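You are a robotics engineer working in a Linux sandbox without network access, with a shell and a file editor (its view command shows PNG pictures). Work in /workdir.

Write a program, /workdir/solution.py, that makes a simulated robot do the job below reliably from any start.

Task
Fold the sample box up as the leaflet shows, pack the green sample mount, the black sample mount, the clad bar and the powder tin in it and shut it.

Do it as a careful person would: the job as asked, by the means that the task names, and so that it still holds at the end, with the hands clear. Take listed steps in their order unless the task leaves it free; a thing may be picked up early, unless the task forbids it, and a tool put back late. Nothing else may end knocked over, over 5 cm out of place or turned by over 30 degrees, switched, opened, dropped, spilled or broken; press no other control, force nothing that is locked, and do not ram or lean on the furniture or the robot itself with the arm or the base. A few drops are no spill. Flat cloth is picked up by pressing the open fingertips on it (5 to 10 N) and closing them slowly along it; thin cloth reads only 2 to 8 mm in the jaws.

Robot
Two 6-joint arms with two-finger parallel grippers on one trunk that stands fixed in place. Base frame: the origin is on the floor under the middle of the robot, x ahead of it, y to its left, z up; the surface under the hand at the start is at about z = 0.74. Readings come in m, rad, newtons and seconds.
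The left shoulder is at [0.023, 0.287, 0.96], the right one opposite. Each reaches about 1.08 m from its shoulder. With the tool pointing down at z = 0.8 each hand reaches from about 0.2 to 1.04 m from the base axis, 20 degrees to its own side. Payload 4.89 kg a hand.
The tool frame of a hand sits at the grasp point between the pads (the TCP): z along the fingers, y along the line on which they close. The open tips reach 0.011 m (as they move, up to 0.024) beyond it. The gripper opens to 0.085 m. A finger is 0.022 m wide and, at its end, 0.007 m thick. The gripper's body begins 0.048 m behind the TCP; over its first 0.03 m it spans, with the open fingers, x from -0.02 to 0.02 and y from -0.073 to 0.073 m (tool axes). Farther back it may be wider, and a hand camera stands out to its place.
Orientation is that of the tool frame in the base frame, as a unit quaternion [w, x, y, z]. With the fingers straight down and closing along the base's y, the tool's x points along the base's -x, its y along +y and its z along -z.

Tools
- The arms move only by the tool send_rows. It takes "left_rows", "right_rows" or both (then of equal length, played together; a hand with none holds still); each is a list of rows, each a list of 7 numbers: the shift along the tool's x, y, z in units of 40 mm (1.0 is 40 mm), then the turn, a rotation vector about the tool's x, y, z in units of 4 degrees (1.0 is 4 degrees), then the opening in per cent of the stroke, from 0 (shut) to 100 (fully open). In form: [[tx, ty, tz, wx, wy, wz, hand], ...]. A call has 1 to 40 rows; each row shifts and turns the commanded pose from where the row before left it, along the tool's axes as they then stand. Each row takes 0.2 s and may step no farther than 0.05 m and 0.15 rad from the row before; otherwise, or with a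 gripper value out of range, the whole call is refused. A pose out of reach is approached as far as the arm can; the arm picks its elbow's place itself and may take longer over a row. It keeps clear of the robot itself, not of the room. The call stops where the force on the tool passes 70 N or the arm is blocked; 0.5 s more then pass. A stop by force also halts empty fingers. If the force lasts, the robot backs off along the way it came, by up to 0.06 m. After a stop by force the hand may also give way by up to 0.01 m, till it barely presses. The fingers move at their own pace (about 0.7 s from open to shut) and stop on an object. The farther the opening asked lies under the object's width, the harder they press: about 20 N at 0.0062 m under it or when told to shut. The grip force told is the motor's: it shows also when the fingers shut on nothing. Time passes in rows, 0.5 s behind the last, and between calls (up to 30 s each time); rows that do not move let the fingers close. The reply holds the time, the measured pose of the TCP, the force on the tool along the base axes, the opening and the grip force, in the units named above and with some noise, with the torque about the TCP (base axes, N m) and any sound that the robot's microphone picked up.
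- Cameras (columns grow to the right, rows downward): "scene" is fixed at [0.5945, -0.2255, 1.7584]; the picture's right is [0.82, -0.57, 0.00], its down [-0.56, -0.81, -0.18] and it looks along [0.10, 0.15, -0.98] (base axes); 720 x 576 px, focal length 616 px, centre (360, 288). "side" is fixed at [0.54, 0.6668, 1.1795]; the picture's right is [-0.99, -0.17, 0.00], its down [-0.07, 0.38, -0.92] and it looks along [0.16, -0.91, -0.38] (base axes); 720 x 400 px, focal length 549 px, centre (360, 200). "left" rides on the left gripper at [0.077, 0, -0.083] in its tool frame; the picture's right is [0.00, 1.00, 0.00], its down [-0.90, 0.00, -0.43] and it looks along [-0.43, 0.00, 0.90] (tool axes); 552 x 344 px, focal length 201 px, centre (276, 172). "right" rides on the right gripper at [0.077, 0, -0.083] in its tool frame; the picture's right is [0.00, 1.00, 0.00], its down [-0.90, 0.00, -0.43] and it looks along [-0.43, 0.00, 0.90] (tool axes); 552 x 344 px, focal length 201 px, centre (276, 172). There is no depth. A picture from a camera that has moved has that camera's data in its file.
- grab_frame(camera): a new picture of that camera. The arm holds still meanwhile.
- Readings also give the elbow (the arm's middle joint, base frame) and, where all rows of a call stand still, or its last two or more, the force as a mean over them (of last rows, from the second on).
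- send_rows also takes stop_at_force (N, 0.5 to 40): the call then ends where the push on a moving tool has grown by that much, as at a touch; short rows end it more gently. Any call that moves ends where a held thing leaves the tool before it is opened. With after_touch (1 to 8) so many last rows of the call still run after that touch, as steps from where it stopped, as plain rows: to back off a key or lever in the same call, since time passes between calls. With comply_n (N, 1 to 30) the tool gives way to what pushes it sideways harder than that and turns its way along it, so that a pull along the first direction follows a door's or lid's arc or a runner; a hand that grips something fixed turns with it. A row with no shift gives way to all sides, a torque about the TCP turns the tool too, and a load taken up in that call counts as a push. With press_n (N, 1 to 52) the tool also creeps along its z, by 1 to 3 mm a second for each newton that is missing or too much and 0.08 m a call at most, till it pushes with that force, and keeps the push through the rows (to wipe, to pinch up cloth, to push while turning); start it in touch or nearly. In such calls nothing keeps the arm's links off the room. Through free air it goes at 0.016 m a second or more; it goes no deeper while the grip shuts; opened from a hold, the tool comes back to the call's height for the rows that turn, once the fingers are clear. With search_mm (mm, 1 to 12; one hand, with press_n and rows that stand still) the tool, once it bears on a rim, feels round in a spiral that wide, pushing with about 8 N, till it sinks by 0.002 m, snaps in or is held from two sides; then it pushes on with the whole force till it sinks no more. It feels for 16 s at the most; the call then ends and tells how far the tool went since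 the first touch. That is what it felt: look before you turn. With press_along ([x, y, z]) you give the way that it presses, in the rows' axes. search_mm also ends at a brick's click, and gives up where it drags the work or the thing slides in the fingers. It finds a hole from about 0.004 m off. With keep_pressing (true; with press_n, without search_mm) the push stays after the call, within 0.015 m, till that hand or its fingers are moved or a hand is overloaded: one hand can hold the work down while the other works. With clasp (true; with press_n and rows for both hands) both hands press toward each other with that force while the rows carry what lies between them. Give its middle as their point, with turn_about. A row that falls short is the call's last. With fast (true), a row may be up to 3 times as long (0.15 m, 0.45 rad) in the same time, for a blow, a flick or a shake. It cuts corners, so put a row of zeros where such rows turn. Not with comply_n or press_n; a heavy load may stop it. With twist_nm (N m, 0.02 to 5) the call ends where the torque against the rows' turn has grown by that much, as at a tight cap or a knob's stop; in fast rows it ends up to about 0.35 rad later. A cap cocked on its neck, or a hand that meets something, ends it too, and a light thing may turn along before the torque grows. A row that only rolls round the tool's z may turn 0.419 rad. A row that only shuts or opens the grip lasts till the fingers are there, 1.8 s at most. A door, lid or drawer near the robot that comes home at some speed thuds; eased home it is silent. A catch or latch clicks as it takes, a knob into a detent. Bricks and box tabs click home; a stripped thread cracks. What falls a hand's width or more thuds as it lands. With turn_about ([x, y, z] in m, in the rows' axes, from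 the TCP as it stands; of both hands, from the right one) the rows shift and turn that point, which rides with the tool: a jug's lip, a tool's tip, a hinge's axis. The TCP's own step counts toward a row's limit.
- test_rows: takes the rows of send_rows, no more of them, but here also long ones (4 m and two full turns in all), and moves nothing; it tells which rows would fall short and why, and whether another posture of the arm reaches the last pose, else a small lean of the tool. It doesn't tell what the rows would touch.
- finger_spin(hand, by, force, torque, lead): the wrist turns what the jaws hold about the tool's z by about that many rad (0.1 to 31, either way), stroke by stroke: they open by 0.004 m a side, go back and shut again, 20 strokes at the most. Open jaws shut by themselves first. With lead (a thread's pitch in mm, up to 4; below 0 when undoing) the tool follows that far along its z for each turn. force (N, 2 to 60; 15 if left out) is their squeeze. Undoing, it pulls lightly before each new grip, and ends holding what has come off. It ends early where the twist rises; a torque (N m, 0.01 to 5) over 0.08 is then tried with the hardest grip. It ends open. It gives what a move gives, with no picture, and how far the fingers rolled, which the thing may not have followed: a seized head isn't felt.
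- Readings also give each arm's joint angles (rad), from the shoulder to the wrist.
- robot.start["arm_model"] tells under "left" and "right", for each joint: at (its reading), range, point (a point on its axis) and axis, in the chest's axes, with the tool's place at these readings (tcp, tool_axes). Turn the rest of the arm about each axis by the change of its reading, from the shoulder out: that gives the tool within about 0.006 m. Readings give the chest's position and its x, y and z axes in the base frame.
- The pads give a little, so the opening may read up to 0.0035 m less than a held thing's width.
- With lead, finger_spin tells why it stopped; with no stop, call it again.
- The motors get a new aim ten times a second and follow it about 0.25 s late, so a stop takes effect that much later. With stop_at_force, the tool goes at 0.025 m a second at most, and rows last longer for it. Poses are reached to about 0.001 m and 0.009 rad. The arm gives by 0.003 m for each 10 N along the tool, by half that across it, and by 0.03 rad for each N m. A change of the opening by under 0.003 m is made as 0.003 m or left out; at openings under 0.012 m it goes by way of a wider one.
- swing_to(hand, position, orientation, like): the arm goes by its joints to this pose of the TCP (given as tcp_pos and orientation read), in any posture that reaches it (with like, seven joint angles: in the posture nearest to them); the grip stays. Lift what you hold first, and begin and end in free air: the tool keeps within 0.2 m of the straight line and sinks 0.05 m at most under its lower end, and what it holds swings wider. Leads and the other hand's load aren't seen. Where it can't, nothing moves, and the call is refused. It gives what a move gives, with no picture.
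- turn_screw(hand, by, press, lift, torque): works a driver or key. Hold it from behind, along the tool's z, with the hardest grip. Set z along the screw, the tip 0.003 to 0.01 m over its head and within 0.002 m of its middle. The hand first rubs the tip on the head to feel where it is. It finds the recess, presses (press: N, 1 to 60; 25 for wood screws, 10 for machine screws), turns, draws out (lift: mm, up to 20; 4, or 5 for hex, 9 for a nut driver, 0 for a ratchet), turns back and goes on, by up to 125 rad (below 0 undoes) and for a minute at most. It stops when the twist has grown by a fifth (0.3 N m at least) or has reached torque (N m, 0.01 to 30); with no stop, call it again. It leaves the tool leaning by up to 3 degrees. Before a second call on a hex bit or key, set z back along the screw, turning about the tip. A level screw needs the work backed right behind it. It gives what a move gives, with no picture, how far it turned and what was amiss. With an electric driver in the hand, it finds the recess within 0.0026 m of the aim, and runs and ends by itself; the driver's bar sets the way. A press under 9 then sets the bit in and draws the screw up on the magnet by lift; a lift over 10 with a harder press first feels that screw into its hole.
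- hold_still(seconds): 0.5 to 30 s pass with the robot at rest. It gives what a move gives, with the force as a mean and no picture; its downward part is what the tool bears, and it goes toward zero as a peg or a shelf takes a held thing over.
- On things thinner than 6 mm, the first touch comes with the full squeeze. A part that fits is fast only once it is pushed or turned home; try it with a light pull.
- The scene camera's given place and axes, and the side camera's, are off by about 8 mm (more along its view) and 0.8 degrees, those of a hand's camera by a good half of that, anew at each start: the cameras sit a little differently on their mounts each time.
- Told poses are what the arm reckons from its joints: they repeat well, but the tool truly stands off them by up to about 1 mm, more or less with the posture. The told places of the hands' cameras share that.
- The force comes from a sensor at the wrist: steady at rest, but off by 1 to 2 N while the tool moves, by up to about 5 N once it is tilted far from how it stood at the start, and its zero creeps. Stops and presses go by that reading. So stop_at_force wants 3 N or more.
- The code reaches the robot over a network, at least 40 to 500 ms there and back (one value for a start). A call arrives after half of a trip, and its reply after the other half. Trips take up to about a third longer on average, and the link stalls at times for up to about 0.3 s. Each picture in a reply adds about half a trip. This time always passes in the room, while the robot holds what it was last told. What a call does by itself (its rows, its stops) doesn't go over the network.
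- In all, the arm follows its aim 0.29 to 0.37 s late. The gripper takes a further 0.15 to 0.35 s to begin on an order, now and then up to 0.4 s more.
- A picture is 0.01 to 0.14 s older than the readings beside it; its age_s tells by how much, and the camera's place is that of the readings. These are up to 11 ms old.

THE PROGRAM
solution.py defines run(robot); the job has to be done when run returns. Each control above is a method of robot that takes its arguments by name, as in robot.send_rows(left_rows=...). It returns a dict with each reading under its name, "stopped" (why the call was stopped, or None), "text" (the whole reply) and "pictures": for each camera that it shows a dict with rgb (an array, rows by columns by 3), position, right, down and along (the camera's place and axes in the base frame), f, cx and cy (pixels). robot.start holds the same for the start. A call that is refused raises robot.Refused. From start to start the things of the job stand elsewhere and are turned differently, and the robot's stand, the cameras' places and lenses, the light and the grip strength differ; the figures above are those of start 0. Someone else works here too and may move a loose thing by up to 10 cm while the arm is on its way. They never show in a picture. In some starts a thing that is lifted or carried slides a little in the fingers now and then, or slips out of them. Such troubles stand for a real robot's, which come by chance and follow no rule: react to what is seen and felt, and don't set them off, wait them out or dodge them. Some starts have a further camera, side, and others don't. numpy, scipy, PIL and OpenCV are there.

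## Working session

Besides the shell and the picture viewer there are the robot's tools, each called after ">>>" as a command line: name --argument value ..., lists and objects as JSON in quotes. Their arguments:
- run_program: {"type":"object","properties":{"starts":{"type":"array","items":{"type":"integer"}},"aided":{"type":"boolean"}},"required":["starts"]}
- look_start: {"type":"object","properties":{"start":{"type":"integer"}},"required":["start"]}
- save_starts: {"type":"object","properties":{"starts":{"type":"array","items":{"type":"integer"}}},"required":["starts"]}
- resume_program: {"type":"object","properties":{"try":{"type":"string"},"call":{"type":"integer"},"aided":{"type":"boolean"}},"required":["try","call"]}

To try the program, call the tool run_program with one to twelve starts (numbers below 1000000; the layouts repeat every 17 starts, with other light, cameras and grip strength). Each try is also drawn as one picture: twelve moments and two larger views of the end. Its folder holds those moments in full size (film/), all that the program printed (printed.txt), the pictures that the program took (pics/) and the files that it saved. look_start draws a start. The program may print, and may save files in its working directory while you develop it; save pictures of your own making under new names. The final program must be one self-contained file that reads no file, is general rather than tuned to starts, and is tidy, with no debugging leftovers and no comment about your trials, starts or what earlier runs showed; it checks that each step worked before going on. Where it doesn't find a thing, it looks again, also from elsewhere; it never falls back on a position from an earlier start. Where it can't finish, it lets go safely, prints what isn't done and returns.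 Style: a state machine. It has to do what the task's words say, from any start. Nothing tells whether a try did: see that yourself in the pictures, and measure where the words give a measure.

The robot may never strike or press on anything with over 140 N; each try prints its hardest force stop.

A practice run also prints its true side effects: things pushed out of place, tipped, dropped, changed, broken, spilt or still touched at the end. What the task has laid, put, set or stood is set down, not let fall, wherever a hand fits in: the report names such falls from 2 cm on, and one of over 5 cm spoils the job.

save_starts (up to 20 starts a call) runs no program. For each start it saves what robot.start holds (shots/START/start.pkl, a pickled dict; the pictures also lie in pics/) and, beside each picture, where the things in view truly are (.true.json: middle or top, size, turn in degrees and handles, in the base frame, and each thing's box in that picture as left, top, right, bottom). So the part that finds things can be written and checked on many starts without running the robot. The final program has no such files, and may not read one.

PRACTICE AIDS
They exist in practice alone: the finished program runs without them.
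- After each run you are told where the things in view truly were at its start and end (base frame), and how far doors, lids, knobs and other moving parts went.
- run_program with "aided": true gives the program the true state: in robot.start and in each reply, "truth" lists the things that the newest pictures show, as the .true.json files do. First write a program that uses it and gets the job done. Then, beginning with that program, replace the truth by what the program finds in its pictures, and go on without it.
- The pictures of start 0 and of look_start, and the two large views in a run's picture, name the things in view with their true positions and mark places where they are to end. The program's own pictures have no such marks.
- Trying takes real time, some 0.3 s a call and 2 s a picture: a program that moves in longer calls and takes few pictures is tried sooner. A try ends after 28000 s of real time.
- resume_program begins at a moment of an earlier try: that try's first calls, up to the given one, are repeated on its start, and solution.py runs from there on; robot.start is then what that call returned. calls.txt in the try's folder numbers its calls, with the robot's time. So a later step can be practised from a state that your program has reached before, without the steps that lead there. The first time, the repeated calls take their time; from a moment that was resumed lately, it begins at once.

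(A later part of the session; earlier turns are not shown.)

View /workdir/pics/m.png

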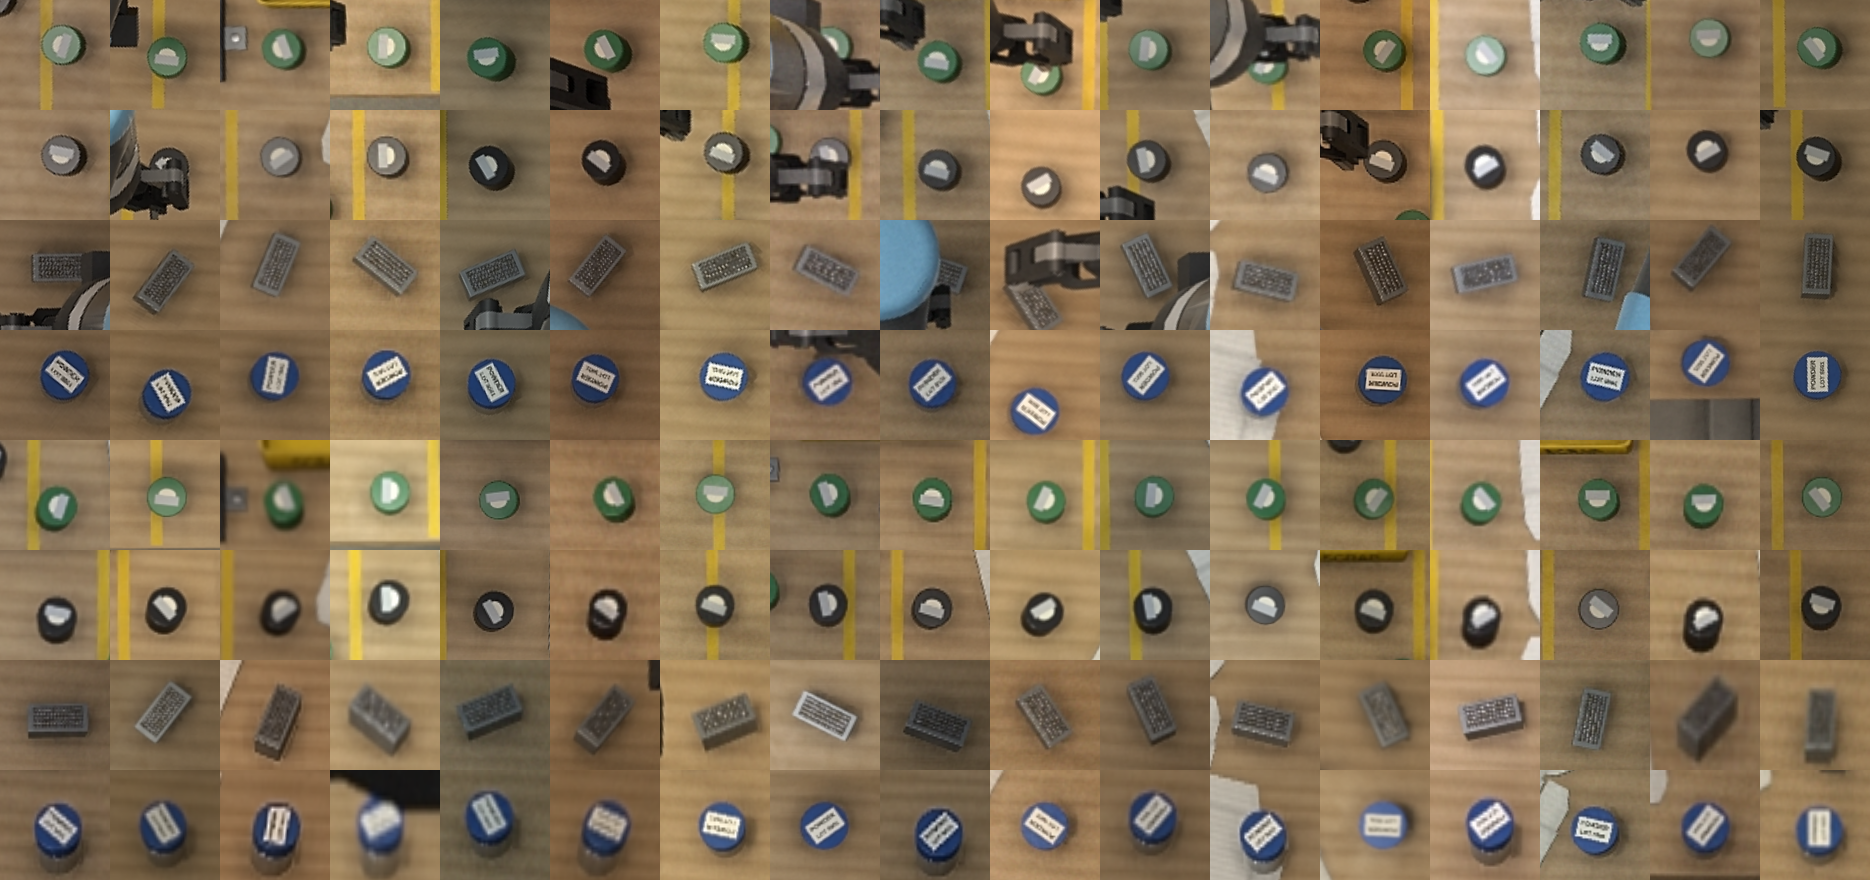

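```bash
cd /workdir && ls -la . src dev && cat src/10_head.py src/20_box.py
```

```text
.:
total 52
drwxr-xr-x  8 agent agent  4096 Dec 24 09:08 .
drwxr-xr-x 22 root  root   4096 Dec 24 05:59 ..
drwxr-xr-x  2 agent agent  4096 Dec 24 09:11 dev
drwxr-xr-x  2 agent agent  4096 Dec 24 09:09 pics
drwxr-xr-x 40 agent agent  4096 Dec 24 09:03 runs
drwxr-xr-x 19 agent agent  4096 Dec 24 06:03 shots
-rw-r--r--  1 agent agent 13857 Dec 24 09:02 solution.py
drwxr-xr-x  2 agent agent  4096 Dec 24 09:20 src
drwxr-xr-x  3 agent agent  4096 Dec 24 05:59 start0
-rw-r--r--  1 agent agent   722 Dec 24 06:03 truth_summary.py

dev:
total 68
drwxr-xr-x 2 agent agent  4096 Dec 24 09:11 .
drwxr-xr-x 8 agent agent  4096 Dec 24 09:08 ..
-rw-r--r-- 1 agent agent  1417 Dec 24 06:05 base0.py
-rw-r--r-- 1 agent agent  2426 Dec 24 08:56 kin.py
-rw-r--r-- 1 agent agent 12392 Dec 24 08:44 lib.py
-rwxr-xr-x 1 agent agent    61 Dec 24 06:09 mk.sh
-rw-r--r-- 1 agent agent   546 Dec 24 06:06 mont.py
-rw-r--r-- 1 agent agent   779 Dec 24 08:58 rect.py
-rw-r--r-- 1 agent agent   812 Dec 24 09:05 t1.py
-rw-r--r-- 1 agent agent  1075 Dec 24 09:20 t2.py
-rw-r--r-- 1 agent agent  1152 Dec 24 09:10 t3.py
-rw-r--r-- 1 agent agent  1921 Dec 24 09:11 t4.py
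-rw-r--r-- 1 agent agent   579 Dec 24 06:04 util.py
-rw-r--r-- 1 agent agent  1738 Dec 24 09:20 v.py

src:
total 52
drwxr-xr-x 2 agent agent  4096 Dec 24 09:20 .
drwxr-xr-x 8 agent agent  4096 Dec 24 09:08 ..
-rw-r--r-- 1 agent agent  2202 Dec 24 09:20 10_head.py
-rw-r--r-- 1 agent agent  4644 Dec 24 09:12 20_box.py
-rw-r--r-- 1 agent agent 17320 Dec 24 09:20 30_vision.py
-rw-r--r-- 1 agent agent 10882 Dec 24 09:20 40_robot.py
"""Folds the sample box, packs the two mounts, the clad bar and the powder tin, and shuts it.

Lengths are in mm and angles in degrees. "Table" coordinates are those of the robot's base, with
z = 0 on the table top. "Box" coordinates have their origin under the middle of the box's floor,
x toward the lid and y to the left of that.
"""
from collections import namedtuple
from functools import cached_property

import cv2
import numpy as np
from scipy.spatial.transform import Rotation

TABLE_TOP = np.array([0.0, 0.0, 740.0])
X, Y, Z = np.eye(3)


# ---------------------------------------------------------------- geometry

def vec(*values):
    return np.array(values, float)


def unit(v):
    return np.asarray(v, float) / np.linalg.norm(v, axis=-1, keepdims=True)


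def sin(angle):
    return np.sin(np.radians(angle))


def cos(angle):
    return np.cos(np.radians(angle))


def wrap(angle):
    return (angle + 180.0) % 360.0 - 180.0


def ramp(values, low, high):
    return np.clip((values - low) / (high - low), 0, 1)


def heading(angle):
    return vec(cos(angle), sin(angle), 0)


def bearing(v):
    return float(np.degrees(np.arctan2(v[1], v[0])))


def turn(axis, angle):
    x, y, z = unit(axis)
    k = np.array([[0, -z, y], [z, 0, -x], [-y, x, 0]])
    return np.eye(3) + sin(angle) * k + (1 - cos(angle)) * k @ k


def from_base(point):
    return np.asarray(point, float) * 1000.0 - TABLE_TOP


def inside(outline, points):
    """Which of the points lie within the polygon."""
    x, y = points[..., 0, None], points[..., 1, None]
    (x0, y0), (x1, y1) = outline[:, :2].T, np.roll(outline[:, :2], -1, 0).T
    crossing = ((y0 > y) != (y1 > y)) & (x < x0 + (y - y0) * (x1 - x0) / (y1 - y0 + 1e-9))
    return crossing.sum(-1) % 2 == 1


class Place(namedtuple("Place", "x y yaw")):
    """Where something stands on the table."""

    @property
    def origin(self):
        return vec(self.x, self.y, 0)

    @property
    def axes(self):
        return turn(Z, self.yaw)

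    def to_table(self, points):
        return np.asarray(points, float) @ self.axes.T + self.origin

    def from_table(self, points):
        return (np.asarray(points, float) - self.origin) @ self.axes


# ---------------------------------------------------------------- the box

CARD = 3.0
Panel = namedtuple("Panel", "parent hinge way outline")


def mirrored(half):
    return half + [(x, -y) for x, y in reversed(half)]


def box_panels():
    """The panels of the flat blank, each with its hinge and the way it runs from there."""
    table = {
        "floor": (None, (0, 0), (1, 0), mirrored([(-77.5, 92.5), (77.5, 92.5)])),
        "front wall": ("floor", (-76.5, 0), (-1, 0), mirrored([(-116.5, 93), (-75.5, 93)])),
        "wall top": ("front wall", (-115.5, 0), (-1, 0), mirrored([(-123.5, 89), (-114.5, 89)])),
        "inner wall": ("wall top", (-122.5, 0), (-1, 0), mirrored(
            [(-159.5, 33), (-162.5, 35), (-162.5, 66), (-159.5, 68), (-159.5, 86.5), (-121.5, 89)])),
        "back wall": ("floor", (76.5, 0), (1, 0), mirrored([(75.5, 92), (116.5, 92)])),
        "lid": ("back wall", (115.5, 0), (1, 0), mirrored([(114.5, 88), (259.7, 88)])),
        "flap": ("lid", (258.5, 0), (1, 0), mirrored([(257.5, 84.6), (290.3, 69.5)])),
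    }
    wing = [(120.5, 86), (127.7, 99.7), (139.8, 110.2), (155.5, 118.3), (241, 118.3), (253.6, 86)]
    for side, s in (("left", 1), ("right", -1)):
        table[side + " side"] = ("floor", (0, 91.5 * s), (0, s), [
            (-74, 90.5 * s), (-74, 131 * s), (74, 131 * s), (74, 90.5 * s)])
        table[side + " wing"] = ("lid", (195, 87 * s), (0, s), [(x, y * s) for x, y in wing])
        for end, e, length in (("front", -1, 50.5), ("back", 1, 47.3)):
            ear = [(72, 95), (72, 129), (73 + 0.6 * length, 129), (73 + length, 119), (73 + length, 95)]
            table[f"{side} {end} ear"] = (
                side + " side", (73 * e, 110 * s), (e, 0), [(x * e, y * s) for x, y in ear])
    return {name: Panel(parent, vec(*hinge, CARD / 2), vec(*way, 0),
                        np.array([(x, y, CARD / 2) for x, y in outline]))
            for name, (parent, hinge, way, outline) in table.items()}


PANELS = box_panels()
SLOTS = [np.array([(-72, 32 * s), (-72, 69 * s), (-67.5, 69 * s), (-67.5, 32 * s)]) for s in (1, -1)]
FLAT = dict.fromkeys(PANELS, 0.0)


def panel_frames(place, folds):
    """For each panel the rotation and shift that take it from the flat blank to the table."""
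    frames = {"floor": (place.axes, place.origin)}
    for name, panel in PANELS.items():
        if panel.parent:
            axes, shift = frames[panel.parent]
            fold = turn(np.cross(panel.way, Z), folds[name])
            frames[name] = (axes @ fold, shift + axes @ (panel.hinge - fold @ panel.hinge))
    return frames


def on_blank(points):
    return np.any([inside(panel.outline, points) for panel in PANELS.values()], 0)


def rim_points(spacing=4.0):
    """Points along the rims of the panels: panel, point, way along, way out, and if it is a cut."""
    rims = [(name, panel.outline[:, :2], 1) for name, panel in PANELS.items()]
    rims += [("floor", slot, -1) for slot in SLOTS]
    found = []
    for name, outline, sense in rims:
        for a, b in zip(outline, np.roll(outline, -1, 0)):
            length = np.linalg.norm(b - a)
            along = vec(*(b - a) / length, 0)
            out = np.cross(along, Z)
            if inside(outline, (a + b) / 2 + 0.3 * out[:2]) == (sense > 0):
                out = -out
            for s in np.arange(3.0 + (length - 6) % spacing / 2, length - 2.9, spacing):
                found.append((name, vec(*a, CARD / 2) + along * s, along, out, sense < 0))
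    names, points, along, out, slot = map(np.array, zip(*found))
    return names, points, along, out, slot | ~on_blank(points + 0.3 * out)


RIM_PANEL, RIM_POINT, RIM_ALONG, RIM_OUT, RIM_CUT = rim_points()
RIM_INDEX = np.array([list(PANELS).index(name) for name in RIM_PANEL])


def folded_rims(place, folds):
    """The rim points on the table, and the axes of the panel that each belongs to."""
    frames = panel_frames(place, folds)
    axes = np.array([frames[name][0] for name in PANELS])[RIM_INDEX]
    shifts = np.array([frames[name][1] for name in PANELS])[RIM_INDEX]
    return np.einsum("nij,nj->ni", axes, RIM_POINT) + shifts, axes


def hidden_by_box(place, folds, eye, points):
    """Which of the points the card hides from the eye."""
    hidden = np.zeros(len(points), bool)
    for name, (axes, shift) in panel_frames(place, folds).items():
        a, b = (eye - shift) @ axes, (points - shift) @ axes
        face = CARD if a[2] > CARD / 2 else 0.0
        s = (face - a[2]) / (b[:, 2] - a[2] + 1e-9)
        near = (s > 0) & (s < 1)
        hidden[near] |= inside(PANELS[name].outline, a + s[near, None] * (b[near] - a))
    return hidden
```

```bash
cd /workdir && cat src/30_vision.py
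```

```text
# ---------------------------------------------------------------- pictures

class View:
    """A picture with its camera. `error` is how the camera sits off its told place and axes."""

    def __init__(self, camera, picture, error, blockers=()):
        self.camera = camera
        self.rgb = np.asarray(picture["rgb"], np.float32)
        self.focal = picture["f"]
        self.centre = vec(picture["cx"], picture["cy"]) - 0.5
        self.told_eye = from_base(picture["position"])
        self.told_axes = Rotation.from_matrix(
            np.stack([picture["right"], picture["down"], picture["along"]], 1)).as_matrix()
        self.correct(error)
        self.covered = self.cover(blockers)
        self.wood = self.wood_colour()
        self.white = (self.rgb / self.wood @ vec(-0.5, -0.5, 1)).astype(np.float32)

    def wood_colour(self):
        colours = cv2.GaussianBlur(self.rgb, (0, 0), 1.0)[::3, ::3].reshape(-1, 3) + 1
        red, green, blue = colours.T
        warmth = np.log(red / blue)
        likely = (warmth > 0.15) & (warmth < 1.3) & (green > 0.6 * red) & (green < 1.1 * red) & (red > 50)
        if likely.sum() < 100:
            return vec(170, 130, 90)
        return np.median(colours[likely & (warmth > np.percentile(warmth[likely], 90) - 0.2)], 0)

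    def cover(self, balls):
        """1 where one of the robot's balls is in the picture."""
        rows, columns = np.mgrid[:self.rgb.shape[0]:4, :self.rgb.shape[1]:4] + 1.5
        rays = unit(self.rays(np.stack([columns, rows], -1)))
        covered = np.zeros(rows.shape, np.float32)
        for *middle, radius in balls:
            offset = middle - self.eye
            if offset @ offset > radius ** 2:
                covered[rays @ offset > np.sqrt(offset @ offset - radius ** 2)] = 1
        return cv2.resize(covered, self.rgb.shape[1::-1])

    def rays(self, pixels):
        flat = (pixels - self.centre) / self.focal
        return np.concatenate([flat, np.ones_like(flat[..., :1])], -1) @ self.axes.T

    def correct(self, error):
        self.eye = self.told_eye + self.told_axes @ error[:3]
        self.axes = self.told_axes @ Rotation.from_rotvec(np.radians(error[3:6])).as_matrix()

    def pixels(self, points):
        local = (points - self.eye) @ self.axes
        return self.centre + self.focal * local[..., :2] / np.maximum(local[..., 2:], 1.0)

    def shows(self, points, margin=3):
        """Which points lie in the picture and are not behind the robot."""
        pixels = self.pixels(points)
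        seen = ((pixels > margin) & (pixels < vec(*self.rgb.shape[1::-1]) - 1 - margin)).all(-1)
        return seen & (self.sample(self.covered, pixels) < 0.5)

    @staticmethod
    def sample(image, pixels):
        count = pixels.size // 2
        grid = np.zeros((count // 1024 + 1, 1024, 2), np.float32)
        grid.reshape(-1, 2)[:count] = pixels.reshape(-1, 2)
        values = cv2.remap(image, grid, None, cv2.INTER_LINEAR, borderMode=cv2.BORDER_REPLICATE)
        return values.reshape(-1, *image.shape[2:])[:count].reshape(pixels.shape[:-1] + image.shape[2:])

    def at(self, image, points):
        return self.sample(image, self.pixels(points))

    @cached_property
    def colours(self):
        """How much each pixel is of each colour, from 0 to 1, judged against the wood."""
        soft = cv2.GaussianBlur(self.rgb, (0, 0), 0.7)
        red, green, blue = np.log((soft + 3) / (self.wood + 3)).astype(np.float32).transpose(2, 0, 1)
        cool = ramp(blue - red, 0.1, 0.3)
        found = {"blue": ramp(blue - red, 0.95, 1.25) * ramp(blue - green, 0.4, 0.6),
                 "green": ramp(2 * green - red - blue, 0.08, 0.22) * ramp(green - red, 0.2, 0.35),
                 "yellow": ramp(green - blue, 0.25, 0.45) * ramp(red - blue, 0.25, 0.45)}
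        found["grey"] = cool * (1 - found["blue"]) * (1 - found["green"])
        found["wood"] = (1 - ramp(np.abs(blue - red), 0.15, 0.35)) * (1 - found["green"])
        found["light"] = np.exp(green)
        return found

    def drops(self, image, pixels, normals, offsets):
        """How steeply the image falls at these offsets along the normals."""
        along = normals[:, ::-1] * (1, -1)
        line = pixels[:, None] + normals[:, None] * offsets[None, :, None]
        return sum(self.sample(image, line - 0.9 * normals[:, None] + s * along[:, None])
                   - self.sample(image, line + 0.9 * normals[:, None] + s * along[:, None])
                   for s in (-1.2, 0, 1.2)) / 3


Edges = namedtuple("Edges", "view index face pixel normal expected")


def rims_in_view(view, place, folds, panels=None):
    """The rim points at which this view shows white card end: index, face, pixel, normal."""
    points, axes = folded_rims(place, folds)
    index = np.arange(len(points)) if panels is None else np.flatnonzero(np.isin(RIM_PANEL, panels))
    points, axes = points[index], axes[index]
    sight = view.eye - points
    distance = np.linalg.norm(sight, axis=1)
    facing = np.einsum("ni,ni->n", axes[:, :, 2], sight) / distance
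    face = np.sign(facing) * CARD / 2
    points = points + axes[:, :, 2] * face[:, None]
    along = np.einsum("nij,nj->ni", axes, RIM_ALONG[index])
    out = np.einsum("nij,nj->ni", axes, RIM_OUT[index])
    pixels = view.pixels(points)
    normals = unit(view.pixels(points + along) - pixels + 1e-9)[:, ::-1] * (1, -1)
    normals *= np.sign(np.einsum("ni,ni->n", normals, view.pixels(points + out) - pixels))[:, None]
    beyond = view.eye + view.rays(pixels + 2.5 * normals) * 3000.0
    cut_width = CARD * np.einsum("ni,ni->n", out, sight) / distance ** 2 * view.focal
    slot = (RIM_PANEL[index] == "floor") & RIM_CUT[index]
    clear = (RIM_CUT[index] & (cut_width > 1.6)) | (slot & (distance < 1.5 * view.focal)) \
        | ~hidden_by_box(place, folds, view.eye, beyond)
    keep = clear & (np.abs(facing) > 0.12) & view.shows(points) \
        & ~hidden_by_box(place, folds, view.eye, points + 2 * unit(sight))
    return index[keep], face[keep], pixels[keep], normals[keep]


def nearest_drops(view, image, pixels, normals, reach, least):
    """Where along each normal the image falls most, and whether it falls enough."""
    offsets = np.arange(-reach - 0.5, reach + 0.6, 0.5)
    drop = view.drops(image, pixels, normals, offsets)
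    best = 1 + np.argmax((drop * (1 - 0.4 * (offsets / reach) ** 2))[:, 1:-1], 1)
    a, b, c = (drop[np.arange(len(best)), best + k] for k in (-1, 0, 1))
    shift = offsets[best] + 0.25 * np.clip((c - a) / np.maximum(2 * b - a - c, 1e-6), -2, 2)
    return pixels + normals * shift[:, None], b > least


def find_edges(view, place, folds, reach):
    index, face, pixels, normals = rims_in_view(view, place, folds)
    if not len(index):
        return Edges(view, index, face, pixels, normals, 0)
    found, good = nearest_drops(view, view.white, pixels, normals, reach, 0.1)
    return Edges(view, index[good], face[good], found[good], normals[good], len(index))


def edge_misses(edges, place, folds):
    """By how many pixels the modelled rims miss the edges found."""
    points, axes = folded_rims(place, folds)
    return np.concatenate([
        np.einsum("ni,ni->n", e.normal, e.pixel - e.view.pixels(
            points[e.index] + axes[e.index, :, 2] * e.face[:, None])) for e in edges])


def settle(misses, values, prior, spread, scale, robust=True):
    """Robust least squares under a Gaussian prior: the values, and how well each is known."""
    for _ in range(4):
        base = misses(values)
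        slopes = np.stack([(misses(values + 0.02 * e) - base) / 0.02 for e in np.eye(len(values))], 1)
        weights = 1 / (1 + robust * (base / scale) ** 2) ** 2 / scale ** 2
        normal = (slopes.T * weights) @ slopes + np.diag(1 / spread ** 2)
        values = values - np.linalg.solve(
            normal, (slopes.T * weights) @ base + (values - prior) / spread ** 2)
    return values, np.sqrt(np.diag(np.linalg.inv(normal)))


Fit = namedtuple("Fit", "place folds match doubt")


def fit_box(views, place, folds, loose=(), reaches=(8, 4, 2.5)):
    """Fits the box's place and its loose folds to the views. `match` is the share of rim found."""
    def unpack(values):
        return Place(*values[:3]), {**folds, **dict(zip(loose, values[3:]))}

    values = prior = vec(*place, *[folds[name] for name in loose])
    spread = vec(30, 30, 10, *[4.0] * len(loose))
    for reach in reaches:
        edges = [find_edges(view, *unpack(values), reach) for view in views]
        values, doubt = settle(lambda v: edge_misses(edges, *unpack(v)), values, prior, spread,
                               reach / 3)
    hits = np.abs(edge_misses(edges, *unpack(values))) < 1.0
    return Fit(*unpack(values), hits.sum() / max(60, sum(e.expected for e in edges)), doubt[:3].max())


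def calibrate(views, places):
    """From views of the flat blank: its place, how each camera sits off, and the worst match.

    The blank is first found in each view by itself. The cameras' errors are then what makes
    these findings agree, given that the arms tell their poses a little off, too.
    """
    cameras = sorted({view.camera for view in views})
    spreads = {camera: vec(8, 8, 16, 0.8, 0.8, 0.8) if camera == "scene" else vec(3, 3, 5, 0.5, 0.5, 0.5)
               for camera in cameras}
    seen_from, matches = [], []
    for view, place in zip(views, places):
        def misses(error):
            view.correct(error)
            return edge_misses([edges], place, FLAT)

        error = np.zeros(6)
        for reach in (12, 8, 5, 2.5):
            view.correct(error)
            edges = find_edges(view, place, FLAT, reach)
            error, _ = settle(misses, error, np.zeros(6), 3 * spreads[view.camera], reach / 3)
        matches.append((np.abs(misses(error)) < 1.0).sum() / max(60, edges.expected))
        seen_from.append((place.from_table(view.eye), place.axes.T @ view.axes))

    def disagreement(values):
        out = []
        for view, (eye, axes) in zip(views, seen_from):
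            view.correct(values[3:].reshape(-1, 6)[cameras.index(view.camera)])
            box = Place(*values[:3])
            tilt = view.axes @ (box.axes @ axes).T
            shift = box.origin - view.eye + tilt @ box.axes @ eye
            out += [shift / 0.6, np.degrees(Rotation.from_matrix(tilt).as_rotvec()) / 0.2]
        return np.concatenate(out)

    prior = vec(*places[0], *np.zeros(6 * len(cameras)))
    spread = np.concatenate([(30, 30, 10)] + [spreads[camera] for camera in cameras])
    values, _ = settle(disagreement, prior, prior, spread, 1.0, robust=False)
    sound = min(matches) > 0.6 and np.abs(disagreement(values)).max() < 4 \
        and np.abs((values - prior) / spread).max() < 4.5
    return Place(*values[:3]), dict(zip(cameras, values[3:].reshape(-1, 6))), sound


def table_grid(step, z, x=(250, 1300), y=(-800, 500)):
    xs, ys = np.arange(*x, step, dtype=float), np.arange(*y, step, dtype=float)
    return np.stack(np.broadcast_arrays(xs[:, None], ys[None], z), -1)


def folded_outlines(place, folds):
    return [PANELS[name].outline @ axes.T + shift
            for name, (axes, shift) in panel_frames(place, folds).items()]


def fill(shape, outlines):
    mask = np.zeros(shape, np.uint8)
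    for outline in outlines:
        cv2.fillPoly(mask, [np.round(outline * 8).astype(np.int32)], 1, shift=3)
    return mask


def search_box(view, folds, near=None, within=150, yaws=None):
    """Looks for the box's white shape on the table, all over or near a known place."""
    step, half = 4.0, 330.0
    if near is None:
        grid = table_grid(step, CARD, (300 - half, 1100 + half), (-650 - half, 350 + half))
    else:
        grid = table_grid(step, CARD, *[(c - within - half, c + within + half) for c in near[:2]])
    white = (2 * view.at(view.colours["grey"] * ramp(view.colours["light"], 0.5, 0.8), grid) - 1) \
        * view.shows(grid)
    best, found = 0.3, None
    for yaw in np.arange(0, 360, 3.0) if yaws is None else yaws:
        place = Place(*(near or (0, 0))[:2], yaw)
        outlines = [view.eye + (o - view.eye) * ((view.eye[2] - CARD) / (view.eye[2] - o[:, 2:]))
                    for o in folded_outlines(place, folds)]
        shape = fill((int(2 * half / step),) * 2, [((o - place.origin + half) / step)[:, 1::-1] for o in outlines])
        ring = np.ones((7, 7), np.uint8)
        inner, outer = shape - cv2.erode(shape, ring), cv2.dilate(shape, ring) - shape
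        pattern = inner / inner.sum() / 3 + shape / shape.sum() / 6 - outer / outer.sum() / 2
        scores = cv2.matchTemplate(white.astype(np.float32), pattern.astype(np.float32), cv2.TM_CCORR)
        if scores.max() > best:
            best = scores.max()
            x, y, _ = grid[np.unravel_index(scores.argmax(), scores.shape)] + half
            found = Place(x, y, wrap(yaw))
    return found


Table = namedtuple("Table", "front wall limit")


def find_table(view, box):
    """The table's front edge, the wall at its right end, and the yellow line left of the box."""
    def sharpest_rise(grid):
        wood, seen = view.at(view.colours["wood"], grid), view.shows(grid)
        rise = ((wood[4:] - wood[:-4]) * seen[4:] * seen[:-4]).sum(1)
        peak = np.flatnonzero(rise > 0.8 * rise.max())
        return grid[2 + int(np.median(peak)), 0] if rise.max() > 12 else None

    front = sharpest_rise(table_grid(2, 0, (250, box.x + 60), (box.y - 400, box.y + 400)))
    if front is None:
        return None
    strip = (front[0] + 15, front[0] + 400)
    wall = sharpest_rise(table_grid(2, 0, strip, (-950, box.y - 200)).transpose(1, 0, 2))
    if wall is None:
        return None
    grid = table_grid(2, 0, strip, (box.y, 500))
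    yellow = np.flatnonzero((view.at(view.colours["yellow"], grid) * view.shows(grid)).sum(0) > 25)
    return Table(front[0], wall[1], grid[0, yellow[0], 1] if len(yellow) else np.inf)


# ---------------------------------------------------------------- the things to pack

Item = namedtuple("Item", "length width height colour slot")
ITEMS = {
    "green sample mount": Item(40, 40, 20, "green", (-24, 34)),
    "black sample mount": Item(40, 40, 20, "grey", (30, 34)),
    "clad bar": Item(60, 28, 18, "grey", (32, -33)),
    "powder tin": Item(47, 47, 24, "blue", (-23, -33)),
}


def item_rim(item, yaw):
    """Points round the item's footprint, about its middle, and the outward normals there."""
    if item.length == item.width:
        normals = np.array([heading(angle) for angle in range(0, 360, 15)])
        return normals * item.width / 2, normals
    rim = [(s * X * item.length / 2 + t * Y * item.width, s * X) for s in (1, -1) for t in np.linspace(-0.35, 0.35, 5)]
    rim += [(s * Y * item.width / 2 + t * X * item.length, s * Y) for s in (1, -1) for t in np.linspace(-0.42, 0.42, 8)]
    return np.array(rim).transpose(1, 0, 2) @ turn(Z, yaw).T


def find_items(view, table, box, folds, names=ITEMS):
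    """The items that the view shows, each with its place and how well it fits there."""
    colours = view.colours
    card = fill(view.rgb.shape[:2], [view.pixels(o) for o in folded_outlines(box, folds)]) > 0
    lit = np.percentile(colours["light"][card & (view.covered < 0.5)], 60) \
        if (card & (view.covered < 0.5)).any() else 1.0
    near_card = cv2.dilate(card.astype(np.uint8), np.ones((5, 5), np.uint8)) > 0
    shades = {**colours, "grey": colours["grey"] * np.where(
        near_card, 1 - ramp(colours["light"] / lit, 0.62, 0.8), 1).astype(np.float32)}
    thing = np.clip(shades["grey"] + shades["green"] + shades["blue"], 0, 1)

    def scores(item, middles, yaw):
        rim, normals = item_rim(item, yaw)
        top = middles[:, None] + rim + Z * item.height
        facing = np.einsum("mnk,nk->mn", view.eye - top, normals) > 0
        edge = top - Z * item.height * facing[..., None]
        own = view.at(shades[item.colour], top - 3 * normals).mean(1)
        contrast = sum(view.at(thing, edge - gap * normals) - view.at(thing, edge + gap * normals)
                       for gap in (2, 4.5)) * view.shows(edge) / 2
        return np.minimum(own / 0.7, 1) * contrast.mean(1)

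    def best(item, middles, yaws):
        table_of = np.array([scores(item, middles, yaw) for yaw in yaws])
        i, j = np.unravel_index(table_of.argmax(), table_of.shape)
        return middles[j], yaws[i], table_of[i, j]

    grid = table_grid(4, 0, (table.front, table.front + 520), (table.wall, 450)).reshape(-1, 3)
    grid = grid[view.shows(grid + 20 * Z) & (view.at(thing, grid + 20 * Z + 14 * X) + view.at(thing, grid + 20 * Z - 14 * X) > 0.5)]
    around = np.array([heading(angle) for angle in range(0, 360, 45)]) * 50 + 10 * Z
    grid = grid[view.at(thing, grid[:, None] + around).mean(1) < 0.6]
    found = {}
    for name in names if len(grid) else ():
        item = ITEMS[name]
        is_round = item.length == item.width
        middle, yaw, score = best(item, grid, [0] if is_round else np.arange(0, 180, 15.0))
        for step in (1.5, 0.5):
            nearby = table_grid(step, 0, *[(c - 3 * step, c + 3.5 * step) for c in middle[:2]])
            middle, yaw, score = best(item, nearby.reshape(-1, 3),
                                      [0] if is_round else yaw + 2 * step * np.arange(-3, 4))
        found[name] = (Place(middle[0], middle[1], yaw), score)
    return found
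```

```bash
cd /workdir && cat src/40_robot.py
```

```text
# ---------------------------------------------------------------- the robot

HANDS = ("left", "right")
OTHER = {"left": "right", "right": "left"}
SIDE = {"left": 1, "right": -1}
STROKE = 85.3
CAMERA_EDGE, BACK_EDGE = (11, 0, 0), (-11, 0, 0)
Pose = namedtuple("Pose", "point axes opening step", defaults=(0.0, 40.0))
TABLE = Place(0, 0, 0)


class Trouble(Exception):
    """A step did not go as it should."""


def tip_length(opening):
    """How far the fingertips reach beyond the TCP."""
    return float(np.sqrt(57.5 ** 2 - (opening / 2 - 5.7) ** 2) - 33)


def down(camera, lean=0.0, toward=None):
    """Tool axes with the fingers down, the camera on this heading and the wrist leaning."""
    x = heading(camera)
    return turn(np.cross(Z, heading(camera if toward is None else toward)), lean) \
        @ np.stack([x, np.cross(-Z, x), -Z], 1)


def tip_pose(place, point, axes, opening=0.0, edge=(0, 0, 0)):
    """The pose that brings the fingertips (or one edge of them) to a point, in a place's axes."""
    axes = place.axes @ axes
    return Pose(place.to_table(point) - axes @ (vec(*edge) + Z * tip_length(opening)), axes, opening)


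def raised(pose, by):
    return pose._replace(point=pose.point + Z * by)


def slow(step, *poses):
    return [pose._replace(step=step) for pose in poses]


def gripper_balls(pose):
    """Balls (x, y, z, radius) that roughly fill the gripper and its camera."""
    tip, half = tip_length(pose.opening), pose.opening / 2
    balls = [(77, 0, -90, 24), (0, 0, -85, 36), (0, 0, -115, 40), (0, 0, -155, 40)]
    for s in (1, -1):
        balls += [(x, s * (half + 3.5), tip - z, 6.5) for x in (5, -5) for z in (6, 15)]
        balls += [(0, s * (half + 5), tip - 28, 13)]
        balls += [(0, s * ((half + 11) * (1 - t) + (46 + half / 5) * t), (tip - 44) * (1 - t) - 62 * t, 18)
                  for t in (0, 0.33, 0.67, 1)]
    balls = np.array(balls)
    return np.c_[pose.point + balls[:, :3] @ pose.axes.T, balls[:, 3]]


class Arm:
    """The kinematics of one arm, to tell what it reaches and where its links then are."""

    JOINTS = [0, 1, 3, 4, 5, 6]

    def __init__(self, start, hand):
        model = start["arm_model"][hand]
        chest = from_base(start["chest position"])
        self.zero, self.limits, points, self.ways = (
            np.array(model[key])[self.JOINTS] for key in ("at", "range", "point", "axis"))
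        self.points = chest + 1000 * points
        self.tool = Pose(chest + 1000 * np.array(model["tcp"]),
                         Rotation.from_matrix(np.array(model["tool_axes"]).T).as_matrix())

    def chain(self, angles):
        """The tool's place and axes at these joint angles, and each joint's place and axis."""
        axes, shift, points, ways = np.eye(3), np.zeros(3), [], []
        for point, way, angle in zip(self.points, self.ways, np.degrees(angles - self.zero)):
            points.append(axes @ point + shift)
            ways.append(axes @ way)
            joint = turn(ways[-1], angle)
            axes, shift = joint @ axes, joint @ (shift - points[-1]) + points[-1]
        return axes @ self.tool.point + shift, axes @ self.tool.axes, np.array(points), np.array(ways)

    def solve(self, pose):
        """Joint angles for the pose with the elbow well bent, or None."""
        angles = self.zero
        for _ in range(30):
            point, axes, points, ways = self.chain(angles)
            miss = np.r_[pose.point - point, 300 * Rotation.from_matrix(pose.axes @ axes.T).as_rotvec()]
            if np.abs(miss).max() < 0.5:
                return angles if angles[2] > 0.3 else None
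            slopes = np.vstack([np.cross(ways, point - points).T, 300 * ways.T])
            change = slopes.T @ np.linalg.solve(slopes @ slopes.T + 10 * np.eye(6), miss)
            angles = np.clip(angles + change / max(1, np.abs(change).max() / 0.4),
                             self.limits[:, 0] + 0.1, self.limits[:, 1] - 0.1)
        return None

    def balls(self, angles):
        """Balls that roughly fill the links."""
        point, axes, joints, _ = self.chain(angles)
        across, wrist = unit(joints[1] - joints[0]), point - 242 * axes[:, 2]
        links = [(joints[1], joints[2] + 131 * across, 58), (joints[2] + 131 * across, joints[2], 58),
                 (joints[2], joints[3], 44), (joints[3] - 15 * across, joints[4], 42),
                 (joints[4] + 30 * unit(joints[4] - wrist), wrist, 42),
                 (wrist - 25 * axes[:, 2], point - 170 * axes[:, 2], 42)]
        return np.array([(*(a + (b - a) * t), radius) for a, b, radius in links
                         for t in np.linspace(0, 1, int(np.linalg.norm(b - a) / 35) + 2)])


class Hands:
    """Moves the two hands through poses given in table coordinates."""

    GIVE = vec(0.2, 0.2, 0.4)  # mm per newton along the tool's axes

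    def __init__(self, robot):
        self.robot = robot
        self.reply = robot.start
        self.arms = {hand: Arm(robot.start, hand) for hand in HANDS}
        self.aim = {hand: self.measured(hand) for hand in HANDS}
        self.heard = ""

    def measured(self, hand):
        w, *xyz = self.reply[hand + "_orientation"]
        return Pose(from_base(self.reply[hand + "_tcp_pos"]), Rotation.from_quat([*xyz, w]).as_matrix(),
                    min(self.opening(hand), STROKE))

    def opening(self, hand):
        return max(0.0, 1000 * self.reply[hand + "_opening"])

    def force(self, hand):
        return np.array(self.reply[hand + "_contact_force"])

    def tip(self, hand, edge=(0, 0, 0)):
        pose = self.measured(hand)
        return pose.point + pose.axes @ (vec(*edge) + Z * tip_length(pose.opening))

    def balls(self, hand):
        angles = np.array(self.reply[hand + "_joint angles"])[Arm.JOINTS]
        return np.vstack([self.arms[hand].balls(angles), gripper_balls(self.measured(hand))])

    def take_aim(self, hand, loaded=True):
        """Reckons the arm's aim anew from where the tool is and what pushes it."""
        point, axes, *_ = self.measured(hand)
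        if loaded:
            point = point - axes @ (self.GIVE * (axes.T @ self.force(hand)))
        self.aim[hand] = Pose(point, axes, self.aim[hand].opening)

    def picture(self, camera):
        self.reply = self.robot.grab_frame(camera=camera)
        return self.reply["pictures"][camera]

    def wait(self, seconds):
        self.reply = self.robot.hold_still(seconds=seconds)

    def row_poses(self, ways):
        """Cuts the ways into rows; hands that move together keep step from pose to pose."""
        now, rows = {hand: self.aim[hand] for hand in ways}, []
        for k in range(max(map(len, ways.values()))):
            goal = {hand: way[min(k, len(way) - 1)] for hand, way in ways.items()}
            twist = {h: Rotation.from_matrix(now[h].axes.T @ goal[h].axes).as_rotvec() for h in ways}
            count = int(np.ceil(max(max(np.linalg.norm(goal[h].point - now[h].point) / goal[h].step,
                                        np.linalg.norm(twist[h]) / 0.13, 1) for h in ways) - 1e-6))
            for t in np.arange(1, count + 1) / count:
                rows.append({h: Pose(now[h].point + t * (goal[h].point - now[h].point),
                                     now[h].axes @ Rotation.from_rotvec(t * twist[h]).as_matrix(),
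                                     now[h].opening + t * (goal[h].opening - now[h].opening))
                             for h in ways})
            now = goal
        return rows

    def row(self, hand, pose):
        last, self.aim[hand] = self.aim[hand], pose
        twist = Rotation.from_matrix(last.axes.T @ pose.axes).as_rotvec()
        return [*map(float, last.axes.T @ (pose.point - last.point) / 40),
                *map(float, np.degrees(twist) / 4), float(np.clip(100 * pose.opening / STROKE, 0, 100))]

    def move_both(self, ways, **options):
        """Plays the ways. Tells "touch" or "loss" (of a held thing) if that ended the move."""
        rows = self.row_poses(ways)
        for first in range(0, len(rows), 40):
            self.reply = self.robot.send_rows(**options, **{
                hand + "_rows": [self.row(hand, row[hand]) for row in rows[first:first + 40]]
                for hand in ways})
            self.heard += "".join(line for line in self.reply["text"].split("\n") if "heard" in line)
            stop = self.reply["stopped"]
            meant = {hand: self.aim[hand].point for hand in ways}
            if stop or "press_n" in options:
                for hand in ways:
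                    self.take_aim(hand)
            if stop and "left the tool" in stop:
                return "loss"
            if stop and "changed" in stop and "stop_at_force" in options:
                return "touch"
            if stop:
                raise Trouble(stop)
            for hand in ways:
                if "press_n" not in options and np.linalg.norm(self.measured(hand).point - meant[hand]) > 35:
                    self.take_aim(hand)
                    raise Trouble(f"the {hand} hand fell short")
        return None

    def move(self, hand, *poses, **options):
        return self.move_both({hand: poses}, **options)

    def insist(self, ways):
        """Moves on where the card only slid along open fingers."""
        for _ in range(4):
            if self.move_both(ways) is None:
                return

    def shift(self, hand, by, step=40.0, **options):
        pose = self.aim[hand]
        return self.move(hand, pose._replace(point=pose.point + by, step=step), **options)

    def feel(self, hand, by, force=4.0):
        """Moves gently until something is touched; tells whether it was."""
        return self.shift(hand, by, 3.0, stop_at_force=force) == "touch"

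    def grip(self, hand, opening, rows=4):
        self.insist({hand: [self.aim[hand]._replace(opening=opening)] * rows})

    def press(self, hand, force, shift=(0, 0, 0)):
        """Presses straight down, and keeps pressing until the hand is moved."""
        pose = self.aim[hand]
        self.move(hand, *[pose._replace(point=pose.point + shift)] * 6, press_n=force, keep_pressing=True,
                  press_along=[float(v) for v in pose.axes.T @ -Z])

    def travel_way(self, hand, goal, height):
        """Up, across with the fingertips at least this high, and down to the goal."""
        start, end = (raised(pose, max(0, height - gripper_balls(pose)[4:, 2].min() + 6))
                      for pose in (self.aim[hand]._replace(step=40.0), goal._replace(step=40.0)))
        middle = Pose((start.point + end.point) / 2, down(180), end.opening)
        if Rotation.from_matrix(start.axes.T @ end.axes).magnitude() > 2.0:
            return [start, middle, end, goal]
        return [start, end, end, goal]

    def travel(self, height, **goals):
        self.move_both({hand: self.travel_way(hand, goal, height) for hand, goal in goals.items()})
```

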